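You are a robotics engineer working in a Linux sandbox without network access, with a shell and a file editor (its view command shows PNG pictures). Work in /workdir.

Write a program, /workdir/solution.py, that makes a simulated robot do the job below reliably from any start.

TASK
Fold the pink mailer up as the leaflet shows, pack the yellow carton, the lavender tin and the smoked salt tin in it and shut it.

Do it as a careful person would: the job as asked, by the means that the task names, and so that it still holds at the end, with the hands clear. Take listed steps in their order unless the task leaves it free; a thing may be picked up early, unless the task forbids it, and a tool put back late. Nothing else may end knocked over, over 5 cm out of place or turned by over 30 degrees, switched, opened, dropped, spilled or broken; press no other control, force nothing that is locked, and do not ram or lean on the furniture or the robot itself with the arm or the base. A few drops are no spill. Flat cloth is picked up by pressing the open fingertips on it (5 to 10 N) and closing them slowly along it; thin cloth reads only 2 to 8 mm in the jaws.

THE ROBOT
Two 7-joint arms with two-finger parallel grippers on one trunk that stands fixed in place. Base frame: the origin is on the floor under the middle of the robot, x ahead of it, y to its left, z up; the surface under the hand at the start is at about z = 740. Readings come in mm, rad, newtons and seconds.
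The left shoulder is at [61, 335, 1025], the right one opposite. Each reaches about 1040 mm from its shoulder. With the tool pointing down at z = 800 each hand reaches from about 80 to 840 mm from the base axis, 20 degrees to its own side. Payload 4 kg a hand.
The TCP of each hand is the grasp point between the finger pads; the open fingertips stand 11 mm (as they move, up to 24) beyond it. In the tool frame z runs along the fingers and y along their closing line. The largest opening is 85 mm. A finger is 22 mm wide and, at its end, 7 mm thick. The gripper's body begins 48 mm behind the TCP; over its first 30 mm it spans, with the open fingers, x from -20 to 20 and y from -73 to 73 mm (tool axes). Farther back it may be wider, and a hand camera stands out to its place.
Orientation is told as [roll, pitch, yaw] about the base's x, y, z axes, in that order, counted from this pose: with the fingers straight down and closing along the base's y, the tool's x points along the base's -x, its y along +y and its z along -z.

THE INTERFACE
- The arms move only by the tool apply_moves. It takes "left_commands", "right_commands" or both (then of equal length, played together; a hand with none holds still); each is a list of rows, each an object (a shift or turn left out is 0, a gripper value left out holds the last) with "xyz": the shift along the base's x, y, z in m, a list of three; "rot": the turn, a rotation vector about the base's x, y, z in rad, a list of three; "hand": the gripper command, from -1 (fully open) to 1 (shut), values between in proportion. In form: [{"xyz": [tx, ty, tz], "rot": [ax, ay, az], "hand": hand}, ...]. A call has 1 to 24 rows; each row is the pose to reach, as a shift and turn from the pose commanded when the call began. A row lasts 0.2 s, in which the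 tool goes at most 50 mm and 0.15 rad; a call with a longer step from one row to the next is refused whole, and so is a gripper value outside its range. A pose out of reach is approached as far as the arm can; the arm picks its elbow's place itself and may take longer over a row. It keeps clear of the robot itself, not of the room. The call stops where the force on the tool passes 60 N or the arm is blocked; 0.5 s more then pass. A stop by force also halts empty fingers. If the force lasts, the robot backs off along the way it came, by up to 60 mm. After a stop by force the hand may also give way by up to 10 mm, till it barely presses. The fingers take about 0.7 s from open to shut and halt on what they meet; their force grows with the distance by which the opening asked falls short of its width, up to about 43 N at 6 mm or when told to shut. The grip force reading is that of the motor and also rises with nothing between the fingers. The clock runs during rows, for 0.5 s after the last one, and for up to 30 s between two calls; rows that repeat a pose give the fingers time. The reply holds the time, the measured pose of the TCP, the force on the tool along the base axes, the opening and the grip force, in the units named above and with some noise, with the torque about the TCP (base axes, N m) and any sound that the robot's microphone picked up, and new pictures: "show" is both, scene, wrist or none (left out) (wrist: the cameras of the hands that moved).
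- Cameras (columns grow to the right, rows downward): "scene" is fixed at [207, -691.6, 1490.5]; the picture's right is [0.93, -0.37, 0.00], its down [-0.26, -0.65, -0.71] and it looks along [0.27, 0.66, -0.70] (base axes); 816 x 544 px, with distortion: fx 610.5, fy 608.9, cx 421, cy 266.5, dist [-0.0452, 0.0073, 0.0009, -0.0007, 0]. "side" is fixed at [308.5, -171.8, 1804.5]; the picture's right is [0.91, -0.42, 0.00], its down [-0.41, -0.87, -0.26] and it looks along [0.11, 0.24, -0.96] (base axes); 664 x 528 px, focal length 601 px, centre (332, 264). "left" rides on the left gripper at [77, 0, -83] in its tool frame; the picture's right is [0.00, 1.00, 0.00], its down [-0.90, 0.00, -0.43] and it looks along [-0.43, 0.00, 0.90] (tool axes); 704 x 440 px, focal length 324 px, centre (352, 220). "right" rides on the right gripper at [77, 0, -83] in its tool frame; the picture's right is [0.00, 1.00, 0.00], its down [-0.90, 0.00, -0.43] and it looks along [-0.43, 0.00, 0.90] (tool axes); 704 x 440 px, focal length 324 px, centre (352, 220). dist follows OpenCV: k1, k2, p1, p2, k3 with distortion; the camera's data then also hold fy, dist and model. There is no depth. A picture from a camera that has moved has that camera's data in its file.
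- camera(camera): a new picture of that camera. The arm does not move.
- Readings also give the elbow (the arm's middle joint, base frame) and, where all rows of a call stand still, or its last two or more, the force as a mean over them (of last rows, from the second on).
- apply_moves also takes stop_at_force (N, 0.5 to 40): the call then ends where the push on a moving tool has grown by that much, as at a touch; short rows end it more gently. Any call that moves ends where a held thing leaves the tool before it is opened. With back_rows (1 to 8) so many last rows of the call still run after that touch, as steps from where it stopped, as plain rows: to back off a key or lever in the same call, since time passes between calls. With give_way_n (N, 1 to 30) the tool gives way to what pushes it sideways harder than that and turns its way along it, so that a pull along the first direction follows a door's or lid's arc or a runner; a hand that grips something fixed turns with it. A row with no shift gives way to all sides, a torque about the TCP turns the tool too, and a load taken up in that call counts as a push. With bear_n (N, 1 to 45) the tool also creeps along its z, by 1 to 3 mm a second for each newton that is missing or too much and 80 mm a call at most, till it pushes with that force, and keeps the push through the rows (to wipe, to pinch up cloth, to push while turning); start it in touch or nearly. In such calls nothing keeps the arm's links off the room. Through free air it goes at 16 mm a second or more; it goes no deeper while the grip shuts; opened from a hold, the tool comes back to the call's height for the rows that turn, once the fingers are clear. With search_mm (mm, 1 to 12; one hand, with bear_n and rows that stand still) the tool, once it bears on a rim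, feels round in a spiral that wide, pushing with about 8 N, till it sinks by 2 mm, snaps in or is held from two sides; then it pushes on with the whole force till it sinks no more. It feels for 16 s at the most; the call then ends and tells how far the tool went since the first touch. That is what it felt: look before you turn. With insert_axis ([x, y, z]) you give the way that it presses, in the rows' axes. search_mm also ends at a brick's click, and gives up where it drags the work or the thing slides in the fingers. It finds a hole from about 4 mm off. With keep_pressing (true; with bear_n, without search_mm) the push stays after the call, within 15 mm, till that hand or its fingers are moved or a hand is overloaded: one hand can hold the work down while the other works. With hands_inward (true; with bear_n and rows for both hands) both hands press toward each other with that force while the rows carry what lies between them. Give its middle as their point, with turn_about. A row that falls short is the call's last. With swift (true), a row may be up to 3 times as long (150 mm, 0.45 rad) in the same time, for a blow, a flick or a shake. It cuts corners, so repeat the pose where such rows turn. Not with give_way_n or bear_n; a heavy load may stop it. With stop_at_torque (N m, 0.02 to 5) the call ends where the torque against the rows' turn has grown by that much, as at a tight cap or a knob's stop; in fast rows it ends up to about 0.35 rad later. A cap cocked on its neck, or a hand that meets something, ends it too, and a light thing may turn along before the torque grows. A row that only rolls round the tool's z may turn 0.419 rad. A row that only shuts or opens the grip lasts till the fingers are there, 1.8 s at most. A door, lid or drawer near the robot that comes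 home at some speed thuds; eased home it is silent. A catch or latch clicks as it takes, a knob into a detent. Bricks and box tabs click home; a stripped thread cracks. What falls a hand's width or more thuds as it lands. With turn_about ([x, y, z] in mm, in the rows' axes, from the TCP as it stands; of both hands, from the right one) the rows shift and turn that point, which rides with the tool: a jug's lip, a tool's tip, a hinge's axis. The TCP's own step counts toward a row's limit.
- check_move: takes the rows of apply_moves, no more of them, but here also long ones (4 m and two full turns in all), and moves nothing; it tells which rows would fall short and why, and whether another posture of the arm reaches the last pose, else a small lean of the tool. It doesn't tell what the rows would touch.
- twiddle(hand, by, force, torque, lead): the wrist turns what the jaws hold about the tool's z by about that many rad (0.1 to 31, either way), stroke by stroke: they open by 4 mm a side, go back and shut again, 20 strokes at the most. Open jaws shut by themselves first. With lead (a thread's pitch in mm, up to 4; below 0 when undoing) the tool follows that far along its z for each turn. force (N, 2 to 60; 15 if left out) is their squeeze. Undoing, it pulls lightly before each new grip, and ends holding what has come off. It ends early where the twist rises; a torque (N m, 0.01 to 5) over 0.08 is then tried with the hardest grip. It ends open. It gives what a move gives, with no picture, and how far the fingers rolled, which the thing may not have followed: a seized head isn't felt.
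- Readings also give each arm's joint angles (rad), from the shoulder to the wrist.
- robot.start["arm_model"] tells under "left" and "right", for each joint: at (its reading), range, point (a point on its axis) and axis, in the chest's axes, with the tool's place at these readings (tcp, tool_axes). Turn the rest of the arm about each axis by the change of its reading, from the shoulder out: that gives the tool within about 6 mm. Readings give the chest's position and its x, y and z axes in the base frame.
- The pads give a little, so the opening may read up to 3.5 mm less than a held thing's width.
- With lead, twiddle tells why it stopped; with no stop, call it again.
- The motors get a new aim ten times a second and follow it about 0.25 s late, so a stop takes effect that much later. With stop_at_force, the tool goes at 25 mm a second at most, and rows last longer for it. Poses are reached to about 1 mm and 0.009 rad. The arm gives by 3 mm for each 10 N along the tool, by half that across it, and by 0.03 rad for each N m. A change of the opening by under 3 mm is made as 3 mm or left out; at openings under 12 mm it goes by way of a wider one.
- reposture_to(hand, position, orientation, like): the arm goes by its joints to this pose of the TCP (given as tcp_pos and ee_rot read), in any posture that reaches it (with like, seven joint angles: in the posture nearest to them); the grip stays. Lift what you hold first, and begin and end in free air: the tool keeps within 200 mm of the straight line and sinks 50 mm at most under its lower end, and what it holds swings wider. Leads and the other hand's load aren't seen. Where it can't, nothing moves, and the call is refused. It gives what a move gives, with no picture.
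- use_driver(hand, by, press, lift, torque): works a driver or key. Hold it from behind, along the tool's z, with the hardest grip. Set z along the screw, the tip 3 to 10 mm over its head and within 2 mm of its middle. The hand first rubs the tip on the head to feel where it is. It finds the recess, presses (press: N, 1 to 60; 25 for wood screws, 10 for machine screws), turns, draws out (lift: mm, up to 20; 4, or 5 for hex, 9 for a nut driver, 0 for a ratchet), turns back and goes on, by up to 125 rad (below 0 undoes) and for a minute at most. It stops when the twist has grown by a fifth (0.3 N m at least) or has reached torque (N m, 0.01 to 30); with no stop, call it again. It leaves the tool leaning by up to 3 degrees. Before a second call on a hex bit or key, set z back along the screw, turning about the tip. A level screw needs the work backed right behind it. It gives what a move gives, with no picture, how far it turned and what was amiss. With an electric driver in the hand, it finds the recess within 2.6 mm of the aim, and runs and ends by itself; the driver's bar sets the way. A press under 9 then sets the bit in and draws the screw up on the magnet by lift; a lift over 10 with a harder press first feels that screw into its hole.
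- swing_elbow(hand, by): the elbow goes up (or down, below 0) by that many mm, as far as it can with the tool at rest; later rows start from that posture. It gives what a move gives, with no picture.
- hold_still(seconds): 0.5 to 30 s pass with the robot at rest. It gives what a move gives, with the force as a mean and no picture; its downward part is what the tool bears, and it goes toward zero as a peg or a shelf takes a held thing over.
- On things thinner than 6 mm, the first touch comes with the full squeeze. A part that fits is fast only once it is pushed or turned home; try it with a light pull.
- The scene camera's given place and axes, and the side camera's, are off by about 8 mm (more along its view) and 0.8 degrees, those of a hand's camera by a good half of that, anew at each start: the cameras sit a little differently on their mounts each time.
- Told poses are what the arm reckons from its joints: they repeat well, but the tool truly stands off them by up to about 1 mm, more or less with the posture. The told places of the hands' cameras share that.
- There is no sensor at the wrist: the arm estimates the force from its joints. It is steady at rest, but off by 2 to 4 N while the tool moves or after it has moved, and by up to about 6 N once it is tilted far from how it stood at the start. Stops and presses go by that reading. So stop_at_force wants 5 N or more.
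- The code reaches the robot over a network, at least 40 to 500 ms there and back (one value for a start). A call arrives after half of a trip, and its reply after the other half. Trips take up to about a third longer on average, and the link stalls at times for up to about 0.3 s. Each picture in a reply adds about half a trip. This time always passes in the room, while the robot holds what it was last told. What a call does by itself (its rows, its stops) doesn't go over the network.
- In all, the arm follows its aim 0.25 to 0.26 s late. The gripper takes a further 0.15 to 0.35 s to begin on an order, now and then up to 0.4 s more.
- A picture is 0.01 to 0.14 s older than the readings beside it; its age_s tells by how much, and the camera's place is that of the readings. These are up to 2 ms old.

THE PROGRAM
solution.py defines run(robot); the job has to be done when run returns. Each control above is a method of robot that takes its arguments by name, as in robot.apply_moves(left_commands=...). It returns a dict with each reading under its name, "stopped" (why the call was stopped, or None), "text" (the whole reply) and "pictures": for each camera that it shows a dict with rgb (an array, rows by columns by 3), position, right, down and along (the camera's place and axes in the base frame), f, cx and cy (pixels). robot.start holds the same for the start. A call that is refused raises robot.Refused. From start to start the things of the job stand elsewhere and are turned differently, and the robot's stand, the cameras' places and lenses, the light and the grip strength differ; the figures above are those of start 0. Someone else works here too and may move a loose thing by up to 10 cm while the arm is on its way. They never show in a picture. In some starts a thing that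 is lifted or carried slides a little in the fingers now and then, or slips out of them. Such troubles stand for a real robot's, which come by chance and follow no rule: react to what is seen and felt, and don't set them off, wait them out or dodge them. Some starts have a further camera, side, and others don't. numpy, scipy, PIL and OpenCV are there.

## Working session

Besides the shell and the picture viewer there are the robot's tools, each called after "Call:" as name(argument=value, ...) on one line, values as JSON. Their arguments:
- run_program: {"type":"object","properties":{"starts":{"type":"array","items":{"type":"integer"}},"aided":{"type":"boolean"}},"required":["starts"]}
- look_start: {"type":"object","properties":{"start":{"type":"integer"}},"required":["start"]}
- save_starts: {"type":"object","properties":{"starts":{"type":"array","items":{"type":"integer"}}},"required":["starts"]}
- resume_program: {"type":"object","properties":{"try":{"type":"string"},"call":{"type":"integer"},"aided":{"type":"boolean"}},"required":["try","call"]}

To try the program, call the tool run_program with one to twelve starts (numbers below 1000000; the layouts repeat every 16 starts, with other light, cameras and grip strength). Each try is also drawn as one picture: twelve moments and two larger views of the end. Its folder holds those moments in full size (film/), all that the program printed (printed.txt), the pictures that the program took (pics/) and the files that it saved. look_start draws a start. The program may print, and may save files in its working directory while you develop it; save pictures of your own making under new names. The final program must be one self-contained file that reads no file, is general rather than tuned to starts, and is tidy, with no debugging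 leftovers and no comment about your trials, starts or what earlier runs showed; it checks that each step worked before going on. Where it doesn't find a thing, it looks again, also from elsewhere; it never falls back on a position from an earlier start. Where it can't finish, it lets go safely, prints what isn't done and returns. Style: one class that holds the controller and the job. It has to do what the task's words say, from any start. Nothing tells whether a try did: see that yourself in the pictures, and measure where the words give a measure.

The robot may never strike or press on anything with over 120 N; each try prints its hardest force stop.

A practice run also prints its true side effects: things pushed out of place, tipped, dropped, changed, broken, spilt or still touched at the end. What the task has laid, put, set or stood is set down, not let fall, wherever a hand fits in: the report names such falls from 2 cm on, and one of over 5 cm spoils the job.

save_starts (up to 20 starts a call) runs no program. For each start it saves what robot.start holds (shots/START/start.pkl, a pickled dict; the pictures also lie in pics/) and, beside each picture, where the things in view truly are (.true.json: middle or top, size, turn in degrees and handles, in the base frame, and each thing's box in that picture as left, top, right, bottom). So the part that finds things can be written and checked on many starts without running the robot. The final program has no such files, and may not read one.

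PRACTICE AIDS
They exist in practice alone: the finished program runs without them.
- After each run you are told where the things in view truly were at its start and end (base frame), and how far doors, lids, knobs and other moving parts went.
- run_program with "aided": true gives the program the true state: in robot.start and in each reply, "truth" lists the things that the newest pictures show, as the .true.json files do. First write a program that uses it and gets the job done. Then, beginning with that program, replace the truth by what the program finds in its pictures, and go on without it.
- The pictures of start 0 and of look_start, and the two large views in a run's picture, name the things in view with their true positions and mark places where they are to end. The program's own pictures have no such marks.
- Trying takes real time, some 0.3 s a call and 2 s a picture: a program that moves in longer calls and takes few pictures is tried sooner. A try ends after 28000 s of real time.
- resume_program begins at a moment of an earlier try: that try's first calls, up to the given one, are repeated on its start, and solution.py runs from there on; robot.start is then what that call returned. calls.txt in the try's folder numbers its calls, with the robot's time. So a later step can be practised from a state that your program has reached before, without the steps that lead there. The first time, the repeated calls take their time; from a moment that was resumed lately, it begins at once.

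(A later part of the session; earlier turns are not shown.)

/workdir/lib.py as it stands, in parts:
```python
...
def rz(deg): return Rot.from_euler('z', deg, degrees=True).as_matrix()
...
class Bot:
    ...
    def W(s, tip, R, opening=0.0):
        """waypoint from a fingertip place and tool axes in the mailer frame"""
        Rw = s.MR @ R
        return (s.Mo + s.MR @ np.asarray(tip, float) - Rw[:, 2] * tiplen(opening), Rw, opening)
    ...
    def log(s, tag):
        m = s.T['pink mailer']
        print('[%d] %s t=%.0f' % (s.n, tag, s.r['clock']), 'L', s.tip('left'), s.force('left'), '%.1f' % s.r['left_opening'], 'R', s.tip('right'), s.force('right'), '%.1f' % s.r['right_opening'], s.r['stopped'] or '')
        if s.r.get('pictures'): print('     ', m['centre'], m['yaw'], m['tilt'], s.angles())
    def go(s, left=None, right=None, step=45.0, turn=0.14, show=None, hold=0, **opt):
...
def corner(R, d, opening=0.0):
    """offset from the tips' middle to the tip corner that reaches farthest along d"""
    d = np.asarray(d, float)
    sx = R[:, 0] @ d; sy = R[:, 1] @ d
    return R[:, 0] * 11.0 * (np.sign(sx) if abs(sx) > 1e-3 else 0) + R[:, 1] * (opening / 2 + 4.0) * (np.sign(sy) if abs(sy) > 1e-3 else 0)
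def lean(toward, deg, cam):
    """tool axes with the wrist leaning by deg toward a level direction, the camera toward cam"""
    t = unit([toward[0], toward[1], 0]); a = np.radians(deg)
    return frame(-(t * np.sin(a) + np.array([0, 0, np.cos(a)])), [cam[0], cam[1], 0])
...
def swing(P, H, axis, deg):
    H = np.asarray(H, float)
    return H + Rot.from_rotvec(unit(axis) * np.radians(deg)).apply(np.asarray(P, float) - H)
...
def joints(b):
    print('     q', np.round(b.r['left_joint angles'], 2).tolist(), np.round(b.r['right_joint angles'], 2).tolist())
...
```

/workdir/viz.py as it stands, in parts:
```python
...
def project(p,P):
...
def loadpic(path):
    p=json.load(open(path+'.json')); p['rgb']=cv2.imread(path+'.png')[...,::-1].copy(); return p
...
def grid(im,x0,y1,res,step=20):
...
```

Call:
resume_program(try="015_start15", call=28, aided=true)

```text
start 15: the program ran to its end; ended at 116 s after 20 calls; force stops 0; side effects: gift box is still touched; picture: runs/016_start15/film.png
truly, at the start (base frame, mm): pink mailer middle [440.0, 183.0, 741.0], turned -78.0 degrees; yellow carton middle [488.0, -304.0, 755.0], turned 7.0 degrees; pink mailer inside top [444.0, 184.0, 743.0], turned -78.0 degrees; lavender tin middle [468.0, -146.0, 756.0], turned 7.0 degrees; smoked salt tin middle [478.0, -225.0, 756.0], turned 7.0 degrees; pink mailer right back ear middle [544.0, 94.0, 741.0], turned to 0.0 degrees (shut 90.0, open 0.0); pink mailer back wall middle [523.0, 201.0, 741.0], turned to -0.0 degrees (shut 90.0, open 0.0); pink mailer right outer wall middle [465.0, 67.0, 741.0], turned to -0.0 degrees (shut 90.0, open 0.0); pink mailer right lid wing middle [625.0, 121.0, 741.0], turned to 0.0 degrees (shut 90.0, open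 0.0); orange prep tray middle [478.0, -227.0, 745.0], turned 7.0 degrees; pink mailer lid middle [604.0, 218.0, 741.0], turned to -0.0 degrees (shut 90.0, open 0.0); pink mailer right wall top middle [472.0, 34.0, 741.0], turned to 0.0 degrees (shut 90.0, open 0.0); pink mailer right inner wall middle [479.0, 1.0, 741.0], turned to 0.0 degrees (shut 90.0, open 0.0); pink mailer right front ear middle [381.0, 60.0, 741.0], turned to -0.0 degrees (shut 90.0, open 0.0); pink mailer left back ear middle [499.0, 307.0, 741.0], turned to 0.0 degrees (shut 90.0, open 0.0); pink mailer front wall middle [358.0, 166.0, 741.0], turned to 0.0 degrees (shut 90.0, open 0.0)
truly, at the end (base frame, mm): pink mailer middle [364.0, 229.0, 741.0], turned -90.0 degrees; yellow carton middle [488.0, -304.0, 755.0], turned 7.0 degrees; pink mailer inside top [368.0, 229.0, 743.0], turned -90.0 degrees; lavender tin middle [468.0, -146.0, 756.0], turned 7.0 degrees; smoked salt tin middle [478.0, -225.0, 756.0], turned 7.0 degrees; pink mailer right outer wall middle [365.0, 110.0, 742.0], turned to 0.1 degrees (shut 90.0, open 0.0); pink mailer right wall top middle [365.0, 76.0, 742.0], turned to 1.2 degrees (shut 90.0, open 0.0); pink mailer right back ear middle [411.0, 143.0, 778.0], turned to 87.3 degrees (shut 90.0, open 0.0); pink mailer front wall middle [297.0, 229.0, 769.0], turned to 64.0 degrees (shut 90.0, open 0.0); pink mailer back wall middle [432.0, 229.0, 769.0], turned to 62.2 degrees (shut 90.0, open 0.0); pink mailer right inner wall middle [365.0, 43.0, 743.0], turned to -0.0 degrees (shut 90.0, open 0.0); pink mailer right front ear middle [319.0, 144.0, 778.0], turned to 90.2 degrees (shut 90.0, open 0.0); pink mailer left outer wall middle [363.0, 348.0, 741.0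], turned to 0.0 degrees (shut 90.0, open 0.0); pink mailer right lid wing middle [467.0, 131.0, 844.0], turned to 9.7 degrees (shut 90.0, open 0.0); pink mailer left front ear middle [297.0, 337.0, 768.0], turned to 0.0 degrees (shut 90.0, open 0.0); pink mailer left back ear middle [431.0, 338.0, 767.0], turned to -0.5 degrees (shut 90.0, open 0.0)
truly, parts that move: pink mailer right back ear turns from 90 (shut) to 0 (open) degrees: 0 at the start, -0.6 to 153.9 on the way, 87.3 at the end; pink mailer back wall turns from 90 (shut) to 0 (open) degrees: -0 at the start, -0 to 134.7 on the way, 62.2 at the end; pink mailer right outer wall turns from 90 (shut) to 0 (open) degrees: -0 at the start, -0.2 to 0.7 on the way, 0.1 at the end; pink mailer right lid wing turns from 90 (shut) to 0 (open) degrees: 0 at the start, -0.2 to 19.8 on the way, 9.7 at the end; pink mailer lid turns from 90 (shut) to 0 (open) degrees: -0 at the start, -0 to 9.5 on the way, 0.8 at the end; pink mailer right wall top turns from 90 (shut) to 0 (open) degrees: 0 at the start, 0 to 1.7 on the way, 1.2 at the end; pink mailer right inner wall turns from 90 (shut) to 0 (open) degrees: 0 at the start, 0 to 0 on the way, -0 at the end; pink mailer right front ear turns from 90 (shut) to 0 (open) degrees: -0 at the start, -0 to 159.8 on the way, 90.2 at the end
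 [0.35, 0.88, -0.35, 2.13, 0.99, -0.4, 1.61]
[4] 60 t=72 L [ 18.7 174.2 170.3] [ 1.  -0.2 -0.5] 0.0 R [134.3  -0.6   4.7] [ 5.4 -5.4 31.3] 0.0 
      [364.0, 232.0, 742.0] -90.0 0 bw=57 fw=74 llw=1 lid=5 rbe=0 rfe=-0 riw=0 rlw=0 row=-0 rwt=2 tf=1
[5] 126 t=75 L [ 18.7 -51.4 162.6] [-0.4  1.1 -0.2] 0.0 R [134.2  -0.5   4.7] [ 5.2 -5.2 31. ] 0.0 
      [364.0, 232.0, 742.0] -90.0 0 bw=120 fw=74 llw=1 lid=8 rbe=0 rfe=-0 riw=0 rlw=0 row=-0 rwt=2 tf=2
     q [0.3, 0.1, -0.15, 2.19, 0.02, 0.85, -0.45] [0.35, 0.88, -0.35, 2.12, 1.0, -0.4, 1.61]
[6] 141 t=77 L [ 18.9 -89.9 126.3] [ 0.2  0.1 -0.3] 0.0 R [134.2  -0.5   4.7] [ 5.2 -5.2 31. ] 0.0 
      [364.0, 232.0, 742.0] -90.0 0 bw=135 fw=74 llw=1 lid=10 rbe=-0 rfe=-0 riw=0 rlw=0 row=-0 rwt=2 tf=2
     q [0.34, 0.11, -0.17, 2.35, 0.03, 0.68, -0.53] [0.35, 0.88, -0.35, 2.12, 0.99, -0.4, 1.61]
[8] free t=82 L [ 18.5 129.8 260.1] [-0.4 -0.7 -1.3] 0.0 R [134.   -0.4   4.6] [ 5.1 -5.  31.2] 0.0 
      [364.0, 232.0, 741.0] -90.0 0 bw=73 fw=74 llw=1 lid=1 rbe=-1 rfe=-0 riw=0 rlw=0 row=-0 rwt=2 tf=2
[11] down t=93 L [-6.9  0.8  2.5] [-0.7 -4.  40.4] 0.0 R [115.6 -89.2  19.5] [ 1.2 -1.4 -1.1] 0.0 
     q [-0.43, 0.71, -0.61, 2.32, 0.57, 0.23, 2.53] [0.58, 0.85, -0.25, 2.34, 0.64, -0.68, 1.81]
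[12] ear 60 t=95 L [-6.9  0.9  2.5] [-0.7 -3.6 40.4] 0.0 R [101.4 -31.2  19.3] [ 0.6 -2.3 -2.1] 0.0 
      [364.0, 229.0, 741.0] -90.0 0 bw=72 fw=86 lbe=-0 lfe=0 low=0 lid=1 rbe=-1 rfe=73 riw=-0 row=0 rwt=1
[13] ear 140 t=98 L [-6.9  0.9  2.5] [-0.7 -3.4 40.6] 0.0 R [ 59.3 -38.6  20.2] [ 0.7  0.5 -2.2] 0.0 
      [364.0, 229.0, 741.0] -90.0 0 bw=72 fw=65 lbe=-0 lfe=0 low=0 lid=1 rbe=-1 rfe=160 riw=-0 row=0 rwt=1
[15] ear free t=103 L [-6.9  1.   2.5] [-0.7 -3.5 40.5] 0.0 R [115.7 -14.4  29.9] [-0.5 -1.6 -2.5] 0.0 
      [364.0, 229.0, 741.0] -90.0 0 bw=72 fw=64 lbe=-0 lfe=0 low=0 lid=1 rbe=-1 rfe=90 riw=-0 row=0 rwt=1
[17] ear 60 t=108 L [-6.9  1.   2.5] [-0.9 -3.5 40.5] 0.0 R [100.7  29.4  19.4] [ 2.1 -1.2 -2. ] 0.0 
      [364.0, 229.0, 741.0] -90.0 0 bw=82 fw=64 lbe=-0 low=0 lid=1 rbe=75 rfe=90 riw=-0 rlw=8 row=0 rwt=1
[18] ear 140 t=111 L [-6.9  1.1  2.5] [-0.9 -3.3 40.5] 0.0 R [60.3 37.3 20.1] [ 5.2 -3.6 -2.4] 0.0 
      [364.0, 229.0, 741.0] -90.0 0 bw=62 fw=64 lbe=-0 lfe=0 low=0 rbe=153 rfe=90 riw=-0 rlw=19 row=0 rwt=1
[20] ear free t=116 L [-6.9  1.2  2.5] [-0.9 -3.2 40.2] 0.0 R [115.2  13.6  29.9] [ 0.3 -1.  -3.1] 0.0 
      [364.0, 229.0, 741.0] -90.0 0 bw=62 fw=64 lbe=-0 lfe=0 low=0 rbe=87 rfe=90 riw=-0 rlw=10 row=0 rwt=1
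```

```bash
cd /workdir && ls runs/016_start15/pics | grep png | tr '\n' ' ' && python3 -c "
import cv2,glob,numpy as np
fs=sorted(glob.glob('runs/016_start15/pics/*_scene.png'))[-6:]
ims=[cv2.resize(cv2.imread(f)[60:330,180:560],None,fx=1.5,fy=1.5,interpolation=cv2.INTER_CUBIC) for f in fs]
cv2.imwrite('v/p.png',np.vstack([np.hstack(ims[k:k+2]) for k in (0,2,4)]))
"
```

```text
041_right.png 041_scene.png 046_scene.png 047_scene.png 048_scene.png 050_scene.png 055_scene.png 056_scene.png 058_scene.png 060_scene.png 061_scene.png 063_scene.png 
```

View /workdir/v/p.png

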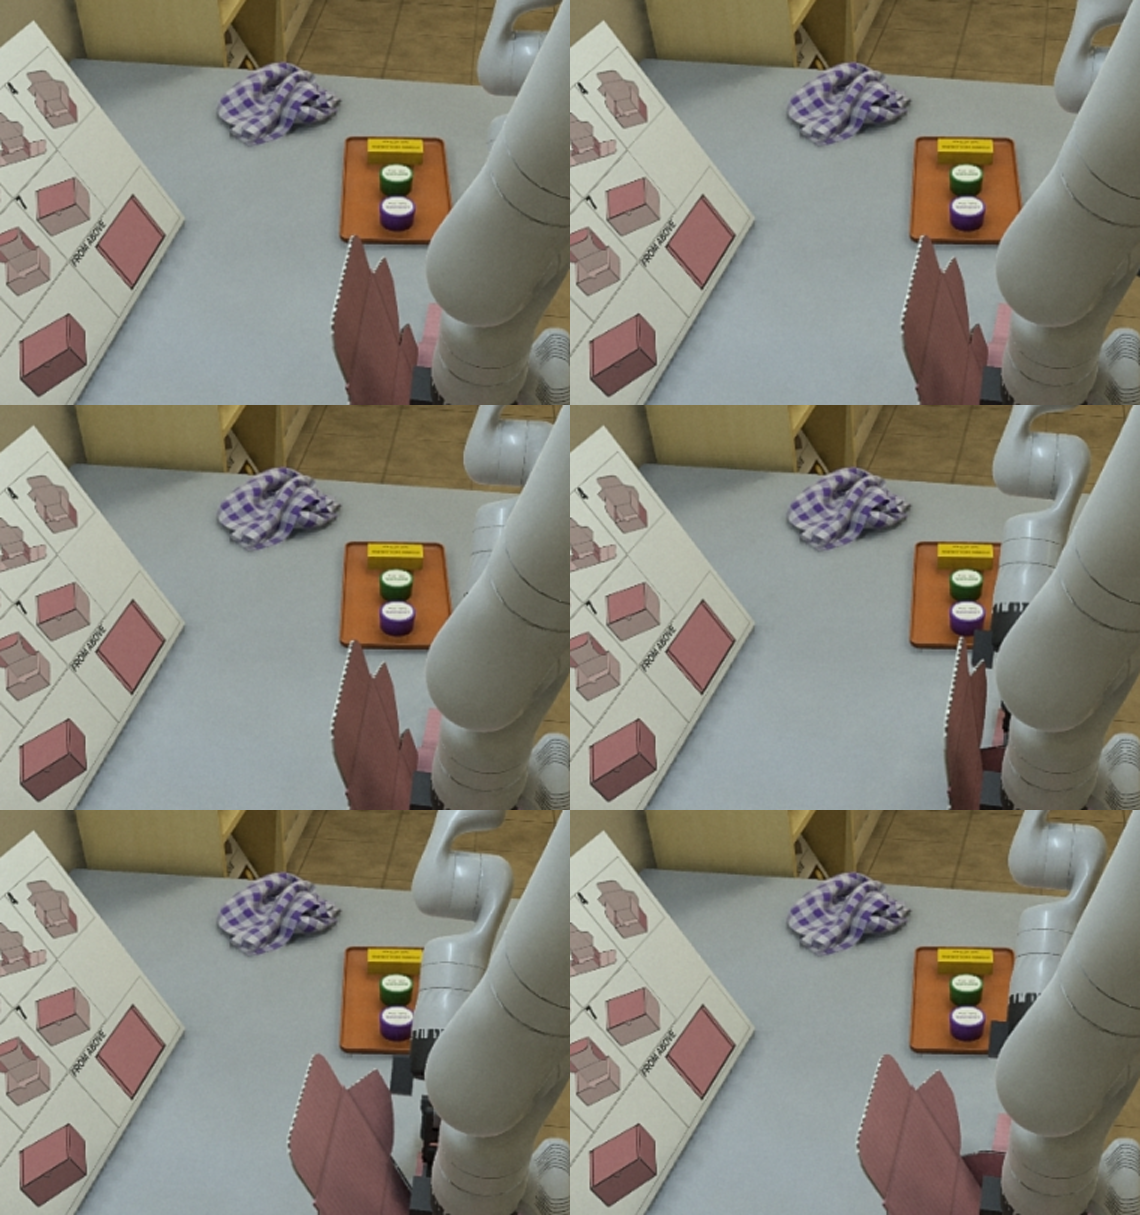

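```bash
cd /workdir && cat > v/port.py <<'EOF'
import sys; sys.path.insert(0,'/workdir')
from viz import *; from lib import *
Mo=np.array([440,183,740.]); MR=rz(-78)
Rv = lean([1, 0], 0, [0, -1])
ims=[]
for n,R,tip,op,ax,off in ((13,Rv,[-40,.5,130.5],0,0,0),(15,rz(90)@Rv,[-39.4,.7,130.2],0,1,0),(16,rz(90)@Rv,[-40.5,.5,130.1],47,1,0)):
    p=loadpic('/workdir/runs/012_start15/pics/%03d_right'%n)
    Rw=MR@R; T=Mo+MR@np.array(tip)
    res=0.45
    a=np.arange(-110,110,res); s=np.arange(230,-20,-res); A,S=np.meshgrid(a,s)
    P=T+A[...,None]*Rw[:,ax]-S[...,None]*Rw[:,2]
    uv=project(p,P).astype(np.float32)
    im=cv2.remap(p['rgb'],uv[...,0],uv[...,1],cv2.INTER_CUBIC)
    im=(255*(im/255.)**0.6).astype(np.uint8)
    ims.append(grid(im,-110,230,res))
    print((np.array(p['position'])-T)@Rw)
cv2.imwrite('/workdir/v/p.png',np.hstack(ims)[...,::-1])
EOF
python3 v/port.py
```

```text
[  77.8 -267.5  -84.8]
[336.4  77.2 -84.9]
[337.3  77.2 -85. ]
```

View /workdir/v/p.png

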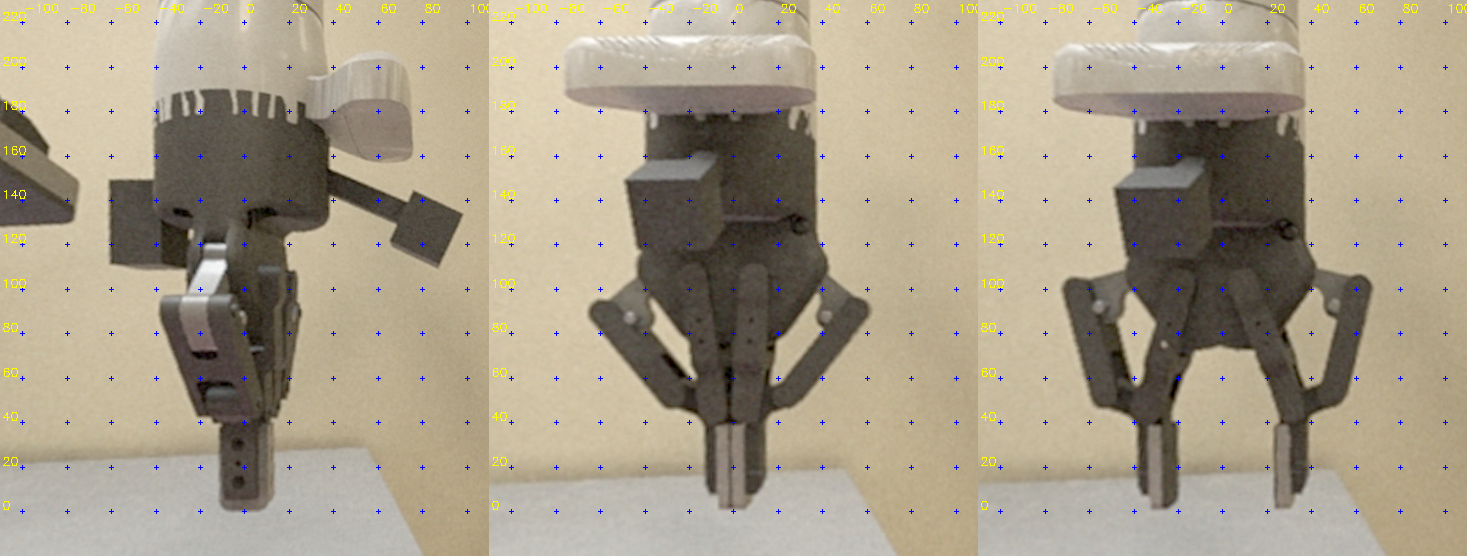

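```bash
cd /workdir
cat >> lib.py <<'EOF'
def side_point(sx, alpha, kink, a, out=1.5):
    d = lambda deg: np.array([np.cos(np.radians(deg)), np.sin(np.radians(deg))])
    p = np.array([88, 1.5]) + 61 * d(alpha) + 6.5 * d(alpha + kink / 2) + a * d(alpha + kink) + out * d(alpha + kink - 90)
    return np.array([sx * p[0], 0, p[1]])
EOF
cat > e.py <<'EOF'
def run(robot):
    b = Bot(robot); b.Mo = np.array([364.0, 229, 740]); b.MR = rz(-90)
    RE = lean([1, 0], 45, [0, -1]); RL = lean([-1, 0], 15, [0, -1]); cl = corner(RL, [0, 0, -1])
    b.cmd['left'] = b.W([-10, 0, -12] - cl, RL)[:2]
    b.go(right=[b.W([160, 20, 60], RE), b.W([160, 125, 60], RE), b.W([105, 135, 95], RE)])
    b.go(right=[b.W([105, 72, 100], RE)], step=12, show='wrist'); b.log('back pushed')
    b.go(right=[b.W([105, 110, 100], RE), b.W([170, 110, 100], RE)], step=10)
    b.go(right=[b.W([160, -105, 60], RE), b.W([60, -105, 40], RE)], show='wrist'); b.log('back free')
    b.go(right=[b.W([60, -67, 40], RE)], step=8, show='wrist'); b.log('front pushed')
    b.go(right=[b.W([60, -100, 40], RE)], step=8, show='wrist'); b.log('front free')
    RR = lean([1, 0], 0, [-1, 0]); cr = np.array([-11.0, 0, 0])
    b.go(right=[b.W([200, -90, 80], RE), b.W([225, 0, 60] - cr, RR)])
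    b.go(right=b.W([225, 0, -1] - cr, RR), step=20, hold=1); b.log('down'); joints(b)
    def arc(a, pre): return b.W(swing([213 - pre, 0, -1], [88, 0, 1.5], [0, -1, 0], a) - cr, RR)
    b.go(right=arc(0, 4.5), step=5, hold=1); b.log('in')
    b.go(right=[arc(a, 4.5) for a in (3, 6, 9, 12, 15)], show='wrist'); b.log('15')
    b.go(right=[arc(a, 4.5) for a in (18, 22, 26, 30)], show='wrist'); b.log('30')
    b.go(right=[arc(a, 4.5) for a in (35, 40, 45, 50, 55, 60)], show='wrist'); b.log('60')
    b.go(right=arc(60, -20), show='wrist'); b.log('free')
EOF
cat lib.py e.py > solution.py
```

```text
(no output)
```

Call:
resume_program(try="016_start15", call=48, aided=true)

```text
start 15: the program ran to its end; ended at 146 s after 13 calls; force stops 0; side effects: gift box is still touched; picture: runs/017_start15/film.png
truly, at the start (base frame, mm): pink mailer middle [440.0, 183.0, 741.0], turned -78.0 degrees; yellow carton middle [488.0, -304.0, 755.0], turned 7.0 degrees; pink mailer inside top [444.0, 184.0, 743.0], turned -78.0 degrees; lavender tin middle [468.0, -146.0, 756.0], turned 7.0 degrees; smoked salt tin middle [478.0, -225.0, 756.0], turned 7.0 degrees; pink mailer right back ear middle [544.0, 94.0, 741.0], turned to 0.0 degrees (shut 90.0, open 0.0); pink mailer back wall middle [523.0, 201.0, 741.0], turned to -0.0 degrees (shut 90.0, open 0.0); pink mailer right outer wall middle [465.0, 67.0, 741.0], turned to -0.0 degrees (shut 90.0, open 0.0); pink mailer right lid wing middle [625.0, 121.0, 741.0], turned to 0.0 degrees (shut 90.0, open 0.0); orange prep tray middle [478.0, -227.0, 745.0], turned 7.0 degrees; pink mailer lid middle [604.0, 218.0, 741.0], turned to -0.0 degrees (shut 90.0, open 0.0); pink mailer right wall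 top middle [472.0, 34.0, 741.0], turned to 0.0 degrees (shut 90.0, open 0.0); pink mailer right inner wall middle [479.0, 1.0, 741.0], turned to 0.0 degrees (shut 90.0, open 0.0); pink mailer right front ear middle [381.0, 60.0, 741.0], turned to -0.0 degrees (shut 90.0, open 0.0); pink mailer left back ear middle [499.0, 307.0, 741.0], turned to 0.0 degrees (shut 90.0, open 0.0); pink mailer front wall middle [358.0, 166.0, 741.0], turned to 0.0 degrees (shut 90.0, open 0.0)
truly, at the end (base frame, mm): pink mailer middle [364.0, 229.0, 741.0], turned -90.0 degrees; yellow carton middle [488.0, -304.0, 755.0], turned 7.0 degrees; pink mailer inside top [368.0, 229.0, 743.0], turned -90.0 degrees; lavender tin middle [468.0, -146.0, 756.0], turned 7.0 degrees; smoked salt tin middle [478.0, -225.0, 756.0], turned 7.0 degrees; pink mailer front wall middle [302.0, 229.0, 770.0], turned to 73.8 degrees (shut 90.0, open 0.0); pink mailer back wall middle [427.0, 229.0, 771.0], turned to 73.1 degrees (shut 90.0, open 0.0); pink mailer right front ear middle [325.0, 144.0, 776.0], turned to 90.2 degrees (shut 90.0, open 0.0); pink mailer left outer wall middle [364.0, 348.0, 742.0], turned to 0.1 degrees (shut 90.0, open 0.0); pink mailer right back ear middle [404.0, 143.0, 776.0], turned to 87.3 degrees (shut 90.0, open 0.0); pink mailer left front ear middle [302.0, 337.0, 769.0], turned to 0.0 degrees (shut 90.0, open 0.0); pink mailer left back ear middle [426.0, 338.0, 769.0], turned to -0.5 degrees (shut 90.0, open 0.0); pink mailer right inner wall middle [365.0, 48.0, 772.0], turned to 0.0 degrees (shut 90.0, open 0.0); pink mailer right lid wing middle [447.0, 131.0, 852.0], turned to 10.9 degrees (shut 90.0, open 0.0); pink mailer lid middle [451.0, 230.0,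 850.0], turned to 0.5 degrees (shut 90.0, open 0.0); pink mailer right wall top middle [365.0, 79.0, 761.0], turned to 2.6 degrees (shut 90.0, open 0.0)
truly, parts that move: pink mailer right back ear turns from 90 (shut) to 0 (open) degrees: 0 at the start, -0.6 to 153.9 on the way, 87.3 at the end; pink mailer back wall turns from 90 (shut) to 0 (open) degrees: -0 at the start, -0 to 134.7 on the way, 73.1 at the end; pink mailer right outer wall turns from 90 (shut) to 0 (open) degrees: -0 at the start, -0.2 to 46.7 on the way, 46.7 at the end; pink mailer right lid wing turns from 90 (shut) to 0 (open) degrees: 0 at the start, -0.2 to 19.8 on the way, 10.9 at the end; pink mailer lid turns from 90 (shut) to 0 (open) degrees: -0 at the start, -0 to 9.5 on the way, 0.5 at the end; pink mailer right wall top turns from 90 (shut) to 0 (open) degrees: 0 at the start, 0 to 15.3 on the way, 2.6 at the end; pink mailer right inner wall turns from 90 (shut) to 0 (open) degrees: 0 at the start, 0 to 14.1 on the way, 0 at the end; pink mailer right front ear turns from 90 (shut) to 0 (open) degrees: -0 at the start, -0 to 159.8 on the way, 90.2 at the end
[2] back pushed t=122 L [-8.  -0.1  2.6] [-1.  -3.1 40.5] 0.0 R [105.6  72.   99.8] [ 0.9 -2.4 -1.5] 0.0 
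      [364.0, 229.0, 741.0] -90.0 0 bw=84 fw=64 lbe=-0 lfe=0 low=0 lid=0 rbe=87 rfe=90 rlw=12 row=0 rwt=1
[4] back free t=128 L [-8.   0.   2.6] [-0.2 -3.  39.5] 0.0 R [  60.2 -105.6   39.4] [ 0.4 -1.6 -2.5] 0.0 
      [364.0, 229.0, 741.0] -90.0 0 bw=73 fw=64 lbe=-0 lfe=0 low=0 lwt=-0 lid=0 rbe=87 rfe=90 row=0 rwt=1
[5] front pushed t=130 L [-8.   0.   2.6] [-0.7 -3.  40.3] 0.0 R [ 61.1 -67.   39.5] [ 0.8 -2.6 -3.3] 0.0 
      [364.0, 229.0, 741.0] -90.0 0 bw=73 fw=89 lbe=-0 lfe=0 low=0 lid=0 rbe=87 rfe=90 riw=-0 row=0 rwt=1
[6] front free t=132 L [-8.   0.   2.6] [-0.8 -3.1 40.6] 0.0 R [  60.4 -100.3   38.8] [ 0.3 -1.1 -1.8] 0.0 
      [364.0, 229.0, 741.0] -90.0 0 bw=73 fw=74 lbe=-0 lfe=0 low=0 lwt=-0 lid=0 rbe=87 rfe=90 row=0 rwt=1
[8] down t=138 L [-8.   0.2  2.6] [-1.1 -2.4 40.3] 0.0 R [236.2  -0.9  -0.2] [ 0.8 -1.8  3.5] 0.0 
     q [-0.43, 0.71, -0.61, 2.32, 0.57, 0.22, 2.53] [0.67, 0.74, -0.21, 1.86, 0.26, 0.56, 0.53]
[9] in t=140 L [-8.   0.2  2.6] [-1.4 -2.1 40.1] 0.0 R [226.1   0.2  -0.1] [10.7 -0.1  7.9] 0.0 
[10] 15 t=141 L [-8.   0.2  2.6] [-1.4 -2.4 40.4] 0.0 R [220.9   0.3  28.6] [ 6.2 -2.5 -0.9] 0.0 
      [364.0, 229.0, 741.0] -90.0 0 bw=73 fw=74 lbe=-0 lfe=0 low=0 lid=0 rbe=87 rfe=90 riw=10 row=4 rwt=10
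[11] 30 t=143 L [-8.   0.2  2.6] [-1.4 -2.3 40.4] 0.0 R [207.9   0.4  57.9] [ 3.9 -0.2 -0.4] 0.0 
      [364.0, 229.0, 741.0] -90.0 0 bw=73 fw=74 lbe=-0 lfe=0 low=0 lid=0 rbe=87 rfe=90 riw=14 row=14 rwt=15
[12] 60 t=145 L [-8.   0.2  2.6] [-1.3 -2.3 39.8] 0.0 R [161.4  -0.4 104.4] [ 1.2 -0.5 -0.5] 0.0 
      [364.0, 229.0, 741.0] -90.0 0 bw=73 fw=74 lbe=-0 lfe=0 low=0 rbe=87 rfe=90 riw=12 rlw=11 row=47 rwt=15
[13] free t=146 L [-8.   0.2  2.6] [-1.3 -2.3 40.7] 0.0 R [174.6  -1.  124.9] [-0.2 -0.5 -1.3] 0.0 
      [364.0, 229.0, 741.0] -90.0 0 bw=73 fw=74 lbe=-0 lfe=0 low=0 lid=0 rbe=87 rfe=90 riw=0 rlw=11 rwt=3
```

```bash
cd /workdir
cat > e.py <<'EOF'
def run(robot):
    b = Bot(robot); b.Mo = np.array([364.0, 229, 740]); b.MR = rz(-90)
    RL = lean([-1, 0], 15, [0, -1]); cl = corner(RL, [0, 0, -1])
    OP = 55
    def push(p, lam, op=OP):
        R = lean([1, 0], lam, [0, -1]); inward = R[:, 1] * -np.sign(R[0, 1])
        return b.W(p - inward * (op / 2 + 6), R, op)
    b.go(left=[b.W([-10, 0, 12] - cl, RL), b.W([-21, 0, 12] - cl, RL)], right=[push(np.array([225, 0, 110]), 20)] * 2)
    b.go(left=b.W([-21, 0, -12] - cl, RL), right=push(np.array([218, 0, 27]), 20), step=20, hold=1); b.log('down'); joints(b)
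    b.go(right=[push(np.array([200, 0, 29]), 21)] + [push(side_point(1, a, 20, 44), min(35, 10 + a)) for a in range(12, 61, 6)], show='wrist'); b.log('60')
    b.go(right=[push(side_point(1, a, 22, 44), 35) for a in range(66, 97, 6)], show='wrist'); b.log('96')
    b.go(right=[push(side_point(1, 97, k, 44), 35 - (k - 22) * 0.2) for k in (30, 40, 50, 60)], show='wrist'); b.log('k60')
    b.go(right=[push(side_point(1, 96, k, 44), 35 - (k - 22) * 0.2) for k in (70, 80, 90, 100)], show='wrist'); b.log('k100'); joints(b)
    b.go(left=[b.W([-25, 0, 70] - cl, RL), b.W([-120, 0, 150] - cl, RL)], show='both'); b.log('holder off')
    b.go(right=[push(np.array([34, 0, z]), lam) for z, lam in ((46, 13), (38, 7), (30, 2), (22, 0), (14, 0))], show='both'); b.log('straddle')
    RV = lean([1, 0], 0, [0, -1])
    b.go(right=[b.W([92 - op / 2, 0, 14], RV, op) for op in (50, 45, 40, 35, 30, 25)], hold=2, show='both'); b.log('25')
    b.go(right=[b.W([90 - op / 2, 0, 14], RV, op) for op in (21, 17, 13, 10)] + [b.W([85, 0, 14], RV, 0)], hold=4, show='both'); b.log('shut')
    b.go(right=b.W([85, 0, 14], RV, 30), hold=3)
    b.go(right=b.W([85, 0, 110], RV, 30), show='both'); b.log('free')
EOF
cat lib.py e.py > solution.py
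```

```text
(no output)
```

Call:
resume_program(try="017_start15", call=61, aided=true)

```text
start 15: the program ran to its end; ended at 174 s after 12 calls; force stops 1, the hardest at 75 N; side effects: gift box right side is still touched; gift box right inner is still touched; gift box does not stay where it was left; picture: runs/018_start15/film.png
truly, at the start (base frame, mm): pink mailer middle [440.0, 183.0, 741.0], turned -78.0 degrees; yellow carton middle [488.0, -304.0, 755.0], turned 7.0 degrees; pink mailer inside top [444.0, 184.0, 743.0], turned -78.0 degrees; lavender tin middle [468.0, -146.0, 756.0], turned 7.0 degrees; smoked salt tin middle [478.0, -225.0, 756.0], turned 7.0 degrees; pink mailer right back ear middle [544.0, 94.0, 741.0], turned to 0.0 degrees (shut 90.0, open 0.0); pink mailer back wall middle [523.0, 201.0, 741.0], turned to -0.0 degrees (shut 90.0, open 0.0); pink mailer right outer wall middle [465.0, 67.0, 741.0], turned to -0.0 degrees (shut 90.0, open 0.0); pink mailer right lid wing middle [625.0, 121.0, 741.0], turned to 0.0 degrees (shut 90.0, open 0.0); orange prep tray middle [478.0, -227.0, 745.0], turned 7.0 degrees; pink mailer lid middle [604.0, 218.0, 741.0], turned to -0.0 degrees (shut 90.0, open 0.0); pink mailer right wall top middle [472.0, 34.0, 741.0], turned to 0.0 degrees (shut 90.0, open 0.0); pink mailer right inner wall middle [479.0, 1.0, 741.0], turned to 0.0 degrees (shut 90.0, open 0.0); pink mailer right front ear middle [381.0, 60.0, 741.0], turned to -0.0 degrees (shut 90.0, open 0.0); pink mailer left back ear middle [499.0, 307.0, 741.0], turned to 0.0 degrees (shut 90.0, open 0.0); pink mailer front wall middle [358.0, 166.0, 741.0], turned to 0.0 degrees (shut 90.0, open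 0.0)
truly, at the end (base frame, mm): pink mailer middle [366.0, 221.0, 857.0], turned -90.0 degrees; yellow carton middle [488.0, -304.0, 755.0], turned 7.0 degrees; pink mailer inside top [370.0, 221.0, 858.0], turned -90.0 degrees; lavender tin middle [468.0, -146.0, 756.0], turned 7.0 degrees; smoked salt tin middle [478.0, -225.0, 756.0], turned 7.0 degrees; pink mailer right inner wall middle [366.0, 145.0, 885.0], turned to 115.9 degrees (shut 90.0, open 0.0); pink mailer right outer wall middle [366.0, 128.0, 871.0], turned to 89.5 degrees (shut 90.0, open 0.0); pink mailer left wall top middle [367.0, 371.0, 884.0], turned to 0.1 degrees (shut 90.0, open 0.0); pink mailer right wall top middle [366.0, 123.0, 904.0], turned to 31.1 degrees (shut 90.0, open 0.0); pink mailer left outer wall middle [367.0, 338.0, 878.0], turned to -1.8 degrees (shut 90.0, open 0.0); pink mailer right front ear middle [327.0, 131.0, 875.0], turned to 89.3 degrees (shut 90.0, open 0.0); pink mailer right back ear middle [406.0, 131.0, 875.0], turned to 89.3 degrees (shut 90.0, open 0.0); pink mailer left inner wall middle [367.0, 404.0, 889.0], turned to 0.0 degrees (shut 90.0, open 0.0); pink mailer left front ear middle [305.0, 322.0, 905.0], turned to 0.0 degrees (shut 90.0, open 0.0); pink mailer left back ear middle [430.0, 322.0, 905.0], turned to -0.5 degrees (shut 90.0, open 0.0); pink mailer front wall middle [304.0, 216.0, 885.0], turned to 73.7 degrees (shut 90.0, open 0.0)
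truly, parts that move: pink mailer right back ear turns from 90 (shut) to 0 (open) degrees: 0 at the start, 0 to 107.1 on the way, 89.3 at the end; pink mailer back wall turns from 90 (shut) to 0 (open) degrees: -0 at the start, -0 to 83.9 on the way, 72.5 at the end; pink mailer right outer wall turns from 90 (shut) to 0 (open) degrees: -0 at the start, -0 to 94.9 on the way, 89.5 at the end; pink mailer right lid wing turns from 90 (shut) to 0 (open) degrees: 0 at the start, 0 to 11.6 on the way, 10.8 at the end; pink mailer lid turns from 90 (shut) to 0 (open) degrees: -0 at the start, -0 to 0.7 on the way, 0.4 at the end; pink mailer right wall top turns from 90 (shut) to 0 (open) degrees: 0 at the start, 0 to 61.5 on the way, 31.1 at the end; pink mailer right inner wall turns from 90 (shut) to 0 (open) degrees: 0 at the start, 0 to 118 on the way, 115.9 at the end; pink mailer right front ear turns from 90 (shut) to 0 (open) degrees: -0 at the start, -0 to 107.8 on the way, 89.3 at the end
and): the force on the tool passed its limit at 75 N (the readings are from after the stop); the commanded pose is now the measured one
[2] down t=151 L [-14.4   0.2   3.3] [ 1.9 -1.4  3.5] 0.0 R [252.1   1.   41.3] [ 1.  -0.5 -2.8] 55.6 stopped in row 5 (left hand): the force on the tool passed its limit at 75 N (the readings are from after the stop); the commanded pose is now the measured one
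     q [-0.48, 0.72, -0.65, 2.31, 0.59, 0.25, 2.53] [0.06, 0.72, -0.73, 2.11, 0.63, 0.29, 1.94]
[3] 60 t=154 L [-15.1   1.2   3.4] [ 0.1 -0.5  3.9] 0.0 R [155.9  -0.1  87.5] [ 2.6 -1.3  0.1] 56.0 
      [364.0, 239.0, 741.0] -90.0 0 bw=72 fw=74 lbe=-0 lfe=0 low=0 rbe=87 rfe=90 riw=13 rlw=11 row=49 rwt=17
[4] 96 t=157 L [-15.    1.2   3.4] [-0.1 -0.5  4. ] 0.0 R [86.6 -0.1 90.2] [ 1.7 -1.2 -1.4] 55.6 
      [364.0, 239.0, 741.0] -90.0 0 bw=72 fw=74 lbe=-0 lfe=0 low=0 rbe=93 rfe=93 riw=7 rlw=11 row=91 rwt=14
[5] k60 t=159 L [-15.1   1.2   3.3] [-0.6 -0.4  3.3] 0.0 R [65.4 -0.5 76.5] [ 4.4 -3.3  7.8] 56.0 
      [364.0, 239.0, 741.0] -90.0 0 bw=72 fw=74 lbe=-0 lfe=0 low=0 rbe=106 rfe=108 riw=13 rlw=11 row=95 rwt=35
[6] k100 t=160 L [-15.5   1.2   3.4] [-0.8 -0.3  4.6] 0.0 R [63.3 -0.2 47.7] [-0.1 -1.1  1.3] 55.6 
      [364.0, 239.0, 741.0] -90.0 0 bw=73 fw=74 lbe=-0 lfe=0 low=0 rbe=107 rfe=106 riw=40 rlw=11 row=94 rwt=61
     q [-0.48, 0.72, -0.64, 2.31, 0.59, 0.25, 2.53] [0.5, 0.86, -0.66, 1.67, 0.58, 0.5, 1.77]
[7] holder off t=162 L [-116.9   -0.   149. ] [-0.9  0.7 -2.7] 0.0 R [64.  -0.1 47.2] [-0.5 -1.3  1.8] 56.0 
      [364.0, 239.0, 741.0] -90.0 0 bw=73 fw=74 lfe=0 llw=1 lid=0 rbe=106 rfe=106 riw=41 rlw=11 row=93 rwt=62
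[8] straddle t=165 L [-116.9   -0.3  150. ] [-1.4  1.  -1.7] 0.0 R [66.5 -1.1 15.7] [-0.1 -1.2  0.5] 55.6 
      [365.0, 228.0, 741.0] -90.0 0 bw=72 fw=73 lfe=0 llw=1 lid=0 rbe=88 rfe=88 riw=87 rlw=11 row=86 rwt=38
[9] 25 t=167 L [-116.9   -0.3  150. ] [-1.3  1.1 -1.5] 0.0 R [78.2 -0.1 19.2] [-0.2 -0.2 -1.7] 51.7 
      [367.0, 228.0, 771.0] -90.0 16 bw=72 fw=73 lfe=0 liw=0 llw=1 lwt=0 rbe=89 rfe=89 riw=118 row=90 rwt=25
[10] shut t=170 L [-116.9   -0.3  150. ] [-1.4  1.  -1.6] 0.0 R [83.8  0.3 19.1] [-0.  -1.1 -1.4] 50.0 
      [367.0, 222.0, 771.0] -90.0 16 bw=72 fw=74 lfe=0 liw=0 low=0 lwt=0 rbe=89 rfe=89 riw=115 row=90 rwt=30
[12] free t=174 L [-116.9   -0.3  150. ] [-1.2  1.4 -1.6] 0.0 R [ 83.8  -0.4 113.2] [ 0.1 -0.3 -2.3] 45.2 
      [367.0, 221.0, 858.0] -90.0 11 fw=74 lbe=-0 lfe=0 liw=0 low=-2 lwt=0 rbe=89 rfe=89 riw=116 row=90 rwt=31
```

```bash
cd /workdir
cat > e.py <<'EOF'
def run(robot):
    b = Bot(robot); b.Mo = np.array([364.0, 229, 740]); b.MR = rz(-90)
    RL = lean([-1, 0], 15, [0, -1]); cl = corner(RL, [0, 0, -1])
    b.cmd['left'] = b.W([-11, -1, -12] - cl, RL)[:2]
    OP = 55
    def push(p, lam, op=OP, off=6):
        R = lean([1, 0], lam, [0, -1]); inward = R[:, 1] * -np.sign(R[0, 1])
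        return b.W(p - inward * (op / 2 + off), R, op)
    b.go(left=[b.W([-10, 0, 12] - cl, RL), b.W([-21, 0, 12] - cl, RL)], right=[push(np.array([225, 0, 110]), 20)] * 2)
    b.go(left=b.W([-21, 0, -10] - cl, RL), right=push(np.array([218, 0, 27]), 20), step=20, hold=1); b.log('down'); joints(b)
    b.go(right=[push(np.array([200, 0, 29]), 21)] + [push(side_point(1, a, 20, 44), min(35, 10 + a)) for a in range(12, 91, 6)], show='wrist'); b.log('90')
    b.go(right=[push(side_point(1, 92, k, 44), 35 - (k - 22) * 0.2) for k in (30, 40, 50, 60, 70, 80, 90)], show='wrist'); b.log('k90'); joints(b)
    def roll(k, a, lam):
        p = side_point(1, 90, k, a); op = (91 - p[0]) / np.cos(np.radians(lam))
        return push(p, lam, op, 0)
    b.go(right=[roll(100, 42, 17), roll(110, 41, 13), roll(120, 40, 9)], hold=1, show='wrist'); b.log('k120')
    b.go(left=[b.W([-25, 0, 70] - cl, RL), b.W([-120, 0, 150] - cl, RL)], show='both'); b.log('holder off')
    b.go(right=[roll(k, 39, max(0, (140 - k) * .4)) for k in (126, 132, 138, 144, 150)], hold=1, show='both'); b.log('k150')
    b.go(right=[roll(k, 40, 0) for k in (155, 160, 165, 170)], hold=1, show='both'); b.log('k170')
    RV = lean([1, 0], 0, [0, -1])
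    b.go(right=[b.W([85, 0, 22], RV, 0)], hold=4, show='both'); b.log('shut')
    b.go(right=b.W([85, 0, 22], RV, 30), hold=3)
    b.go(right=b.W([85, 0, 110], RV, 30), show='both'); b.log('free')
EOF
cat lib.py e.py > solution.py
```

```text
(no output)
```

Call:
resume_program(try="017_start15", call=61, aided=true)

```text
start 15: the program ran to its end; ended at 172 s after 11 calls; force stops 0; side effects: gift box right side is still touched; gift box right inner is still touched; gift box front is still touched; picture: runs/019_start15/film.png
truly, at the start (base frame, mm): pink mailer middle [440.0, 183.0, 741.0], turned -78.0 degrees; yellow carton middle [488.0, -304.0, 755.0], turned 7.0 degrees; pink mailer inside top [444.0, 184.0, 743.0], turned -78.0 degrees; lavender tin middle [468.0, -146.0, 756.0], turned 7.0 degrees; smoked salt tin middle [478.0, -225.0, 756.0], turned 7.0 degrees; pink mailer right back ear middle [544.0, 94.0, 741.0], turned to 0.0 degrees (shut 90.0, open 0.0); pink mailer back wall middle [523.0, 201.0, 741.0], turned to -0.0 degrees (shut 90.0, open 0.0); pink mailer right outer wall middle [465.0, 67.0, 741.0], turned to -0.0 degrees (shut 90.0, open 0.0); pink mailer right lid wing middle [625.0, 121.0, 741.0], turned to 0.0 degrees (shut 90.0, open 0.0); orange prep tray middle [478.0, -227.0, 745.0], turned 7.0 degrees; pink mailer lid middle [604.0, 218.0, 741.0], turned to -0.0 degrees (shut 90.0, open 0.0); pink mailer right wall top middle [472.0, 34.0, 741.0], turned to 0.0 degrees (shut 90.0, open 0.0); pink mailer right inner wall middle [479.0, 1.0, 741.0], turned to 0.0 degrees (shut 90.0, open 0.0); pink mailer right front ear middle [381.0, 60.0, 741.0], turned to -0.0 degrees (shut 90.0, open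 0.0); pink mailer left back ear middle [499.0, 307.0, 741.0], turned to 0.0 degrees (shut 90.0, open 0.0); pink mailer front wall middle [358.0, 166.0, 741.0], turned to 0.0 degrees (shut 90.0, open 0.0)
truly, at the end (base frame, mm): pink mailer middle [316.0, 210.0, 815.0], turned -80.0 degrees; yellow carton middle [488.0, -304.0, 755.0], turned 7.0 degrees; pink mailer inside top [319.0, 210.0, 812.0], turned -80.0 degrees; lavender tin middle [468.0, -146.0, 756.0], turned 7.0 degrees; smoked salt tin middle [478.0, -225.0, 756.0], turned 7.0 degrees; pink mailer right front ear middle [344.0, 137.0, 878.0], turned to 89.1 degrees (shut 90.0, open 0.0); pink mailer right wall top middle [387.0, 139.0, 855.0], turned to 39.8 degrees (shut 90.0, open 0.0); pink mailer right inner wall middle [365.0, 155.0, 843.0], turned to 102.5 degrees (shut 90.0, open 0.0); pink mailer right outer wall middle [358.0, 130.0, 842.0], turned to 88.7 degrees (shut 90.0, open 0.0); pink mailer right back ear middle [379.0, 132.0, 807.0], turned to 89.0 degrees (shut 90.0, open 0.0); pink mailer left front ear middle [295.0, 326.0, 865.0], turned to 0.0 degrees (shut 90.0, open 0.0); pink mailer front wall middle [314.0, 220.0, 883.0], turned to 74.0 degrees (shut 90.0, open 0.0); pink mailer back wall middle [370.0, 212.0, 771.0], turned to 73.5 degrees (shut 90.0, open 0.0); pink mailer right lid wing middle [467.0, 133.0, 802.0], turned to 10.7 degrees (shut 90.0, open 0.0); pink mailer left outer wall middle [297.0, 326.0, 797.0], turned to 2.2 degrees (shut 90.0, open 0.0); pink mailer left wall top middle [292.0, 359.0, 792.0], turned to 1.1 degrees (shut 90.0, open 0.0)
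truly, parts that move: pink mailer right back ear turns from 90 (shut) to 0 (open) degrees: 0 at the start, 0 to 106.4 on the way, 89 at the end; pink mailer back wall turns from 90 (shut) to 0 (open) degrees: -0 at the start, -0 to 73.6 on the way, 73.5 at the end; pink mailer right outer wall turns from 90 (shut) to 0 (open) degrees: -0 at the start, -0 to 93.5 on the way, 88.7 at the end; pink mailer right lid wing turns from 90 (shut) to 0 (open) degrees: 0 at the start, 0 to 10.9 on the way, 10.7 at the end; pink mailer lid turns from 90 (shut) to 0 (open) degrees: -0 at the start, -0 to 0.5 on the way, 0.3 at the end; pink mailer right wall top turns from 90 (shut) to 0 (open) degrees: 0 at the start, 0 to 60.6 on the way, 39.8 at the end; pink mailer right inner wall turns from 90 (shut) to 0 (open) degrees: 0 at the start, 0 to 112.9 on the way, 102.5 at the end; pink mailer right front ear turns from 90 (shut) to 0 (open) degrees: -0 at the start, -0 to 106 on the way, 89.1 at the end
[2] down t=152 L [-19.1   0.8   2.7] [-1.6 -4.8 35. ] 0.0 R [249.2   0.8  16.1] [ 0.3 -1.5 -1.3] 55.6 
     q [-0.48, 0.72, -0.63, 2.31, 0.59, 0.25, 2.54] [0.13, 0.76, -0.62, 2.12, 0.67, 0.2, 1.92]
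[3] 90 t=155 L [-19.1   0.9   2.7] [-3.2 -4.9 35.1] 0.0 R [100.4   0.9  92. ] [ 2.5 -1.9 -2. ] 55.6 
      [364.0, 229.0, 741.0] -90.0 0 bw=73 fw=74 lbe=-0 lfe=0 low=0 rbe=91 rfe=92 riw=7 rlw=11 row=91 rwt=11
[4] k90 t=158 L [-19.1   0.9   2.7] [-3.2 -4.8 35. ] 0.0 R [67.8  0.9 56.6] [ 0.8 -0.1  1.3] 55.6 
      [364.0, 229.0, 741.0] -90.0 0 bw=73 fw=74 lbe=-0 lfe=0 low=0 rbe=106 rfe=106 riw=24 rlw=11 row=94 rwt=61
     q [-0.47, 0.71, -0.63, 2.31, 0.59, 0.25, 2.54] [0.48, 0.83, -0.65, 1.7, 0.53, 0.47, 1.8]
[5] k120 t=159 L [-19.    0.9   2.7] [-3.1 -4.8 35.4] 0.0 R [68.3  0.5 44.9] [0.6 2.  2.1] 45.2 
      [364.0, 229.0, 741.0] -90.0 0 bw=73 fw=74 lbe=-0 lfe=0 low=0 rbe=103 rfe=102 riw=57 rlw=11 row=93 rwt=57
[6] holder off t=161 L [-117.2   -0.1  150.9] [ 0.4  0.5 -1.1] 0.0 R [68.2  0.6 44.3] [0.5 0.7 1.1] 44.8 
      [364.0, 229.0, 741.0] -90.0 0 bw=73 fw=74 lfe=0 llw=1 lid=0 rbe=100 rfe=100 riw=58 rlw=11 row=92 rwt=58
[7] k150 t=163 L [-117.1   -0.1  151. ] [ 0.5  0.6 -1.3] 0.0 R [73.8  2.4 36.4] [-0.  -0.6  8. ] 31.1 
      [367.0, 228.0, 741.0] -90.0 0 bw=73 fw=74 lfe=0 llw=1 lid=0 rbe=97 rfe=97 riw=93 rlw=11 row=92 rwt=48
[8] k170 t=166 L [-117.1   -0.2  151.1] [ 0.6  0.6 -1.4] 0.0 R [78.8  2.6 33.6] [-0.2 -1.8 15.3] 24.8 
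      [367.0, 228.0, 741.0] -90.0 0 bw=73 fw=74 lfe=0 llw=1 lid=0 rbe=89 rfe=89 riw=110 rlw=11 row=89 rwt=42
[9] shut t=168 L [-117.1   -0.3  151. ] [ 0.6  0.5 -1.3] 0.0 R [79.3  2.8 33.7] [-3.5 -1.4 16.9] 23.9 
      [367.0, 228.0, 742.0] -90.0 0 bw=73 fw=74 lfe=0 llw=1 lid=0 rbe=89 rfe=89 riw=113 rlw=11 row=89 rwt=40
   >> stopped in row 2 (right hand): the held thing left the tool; the commanded pose is now the measured one
[11] free t=172 L [-117.2    0.1  150.8] [ 0.8  0.2 -1.5] 0.0 R [ 84.2   0.4 110.3] [ 0.6  1.  -0.9] 30.4 stopped in row 2 (right hand): the held thing left the tool; the commanded pose is now the measured one
      [316.0, 210.0, 815.0] -80.0 65 bw=74 fw=74 lfe=0 low=2 lwt=1 rbe=89 rfe=89 riw=103 rlw=11 row=89 rwt=40
```

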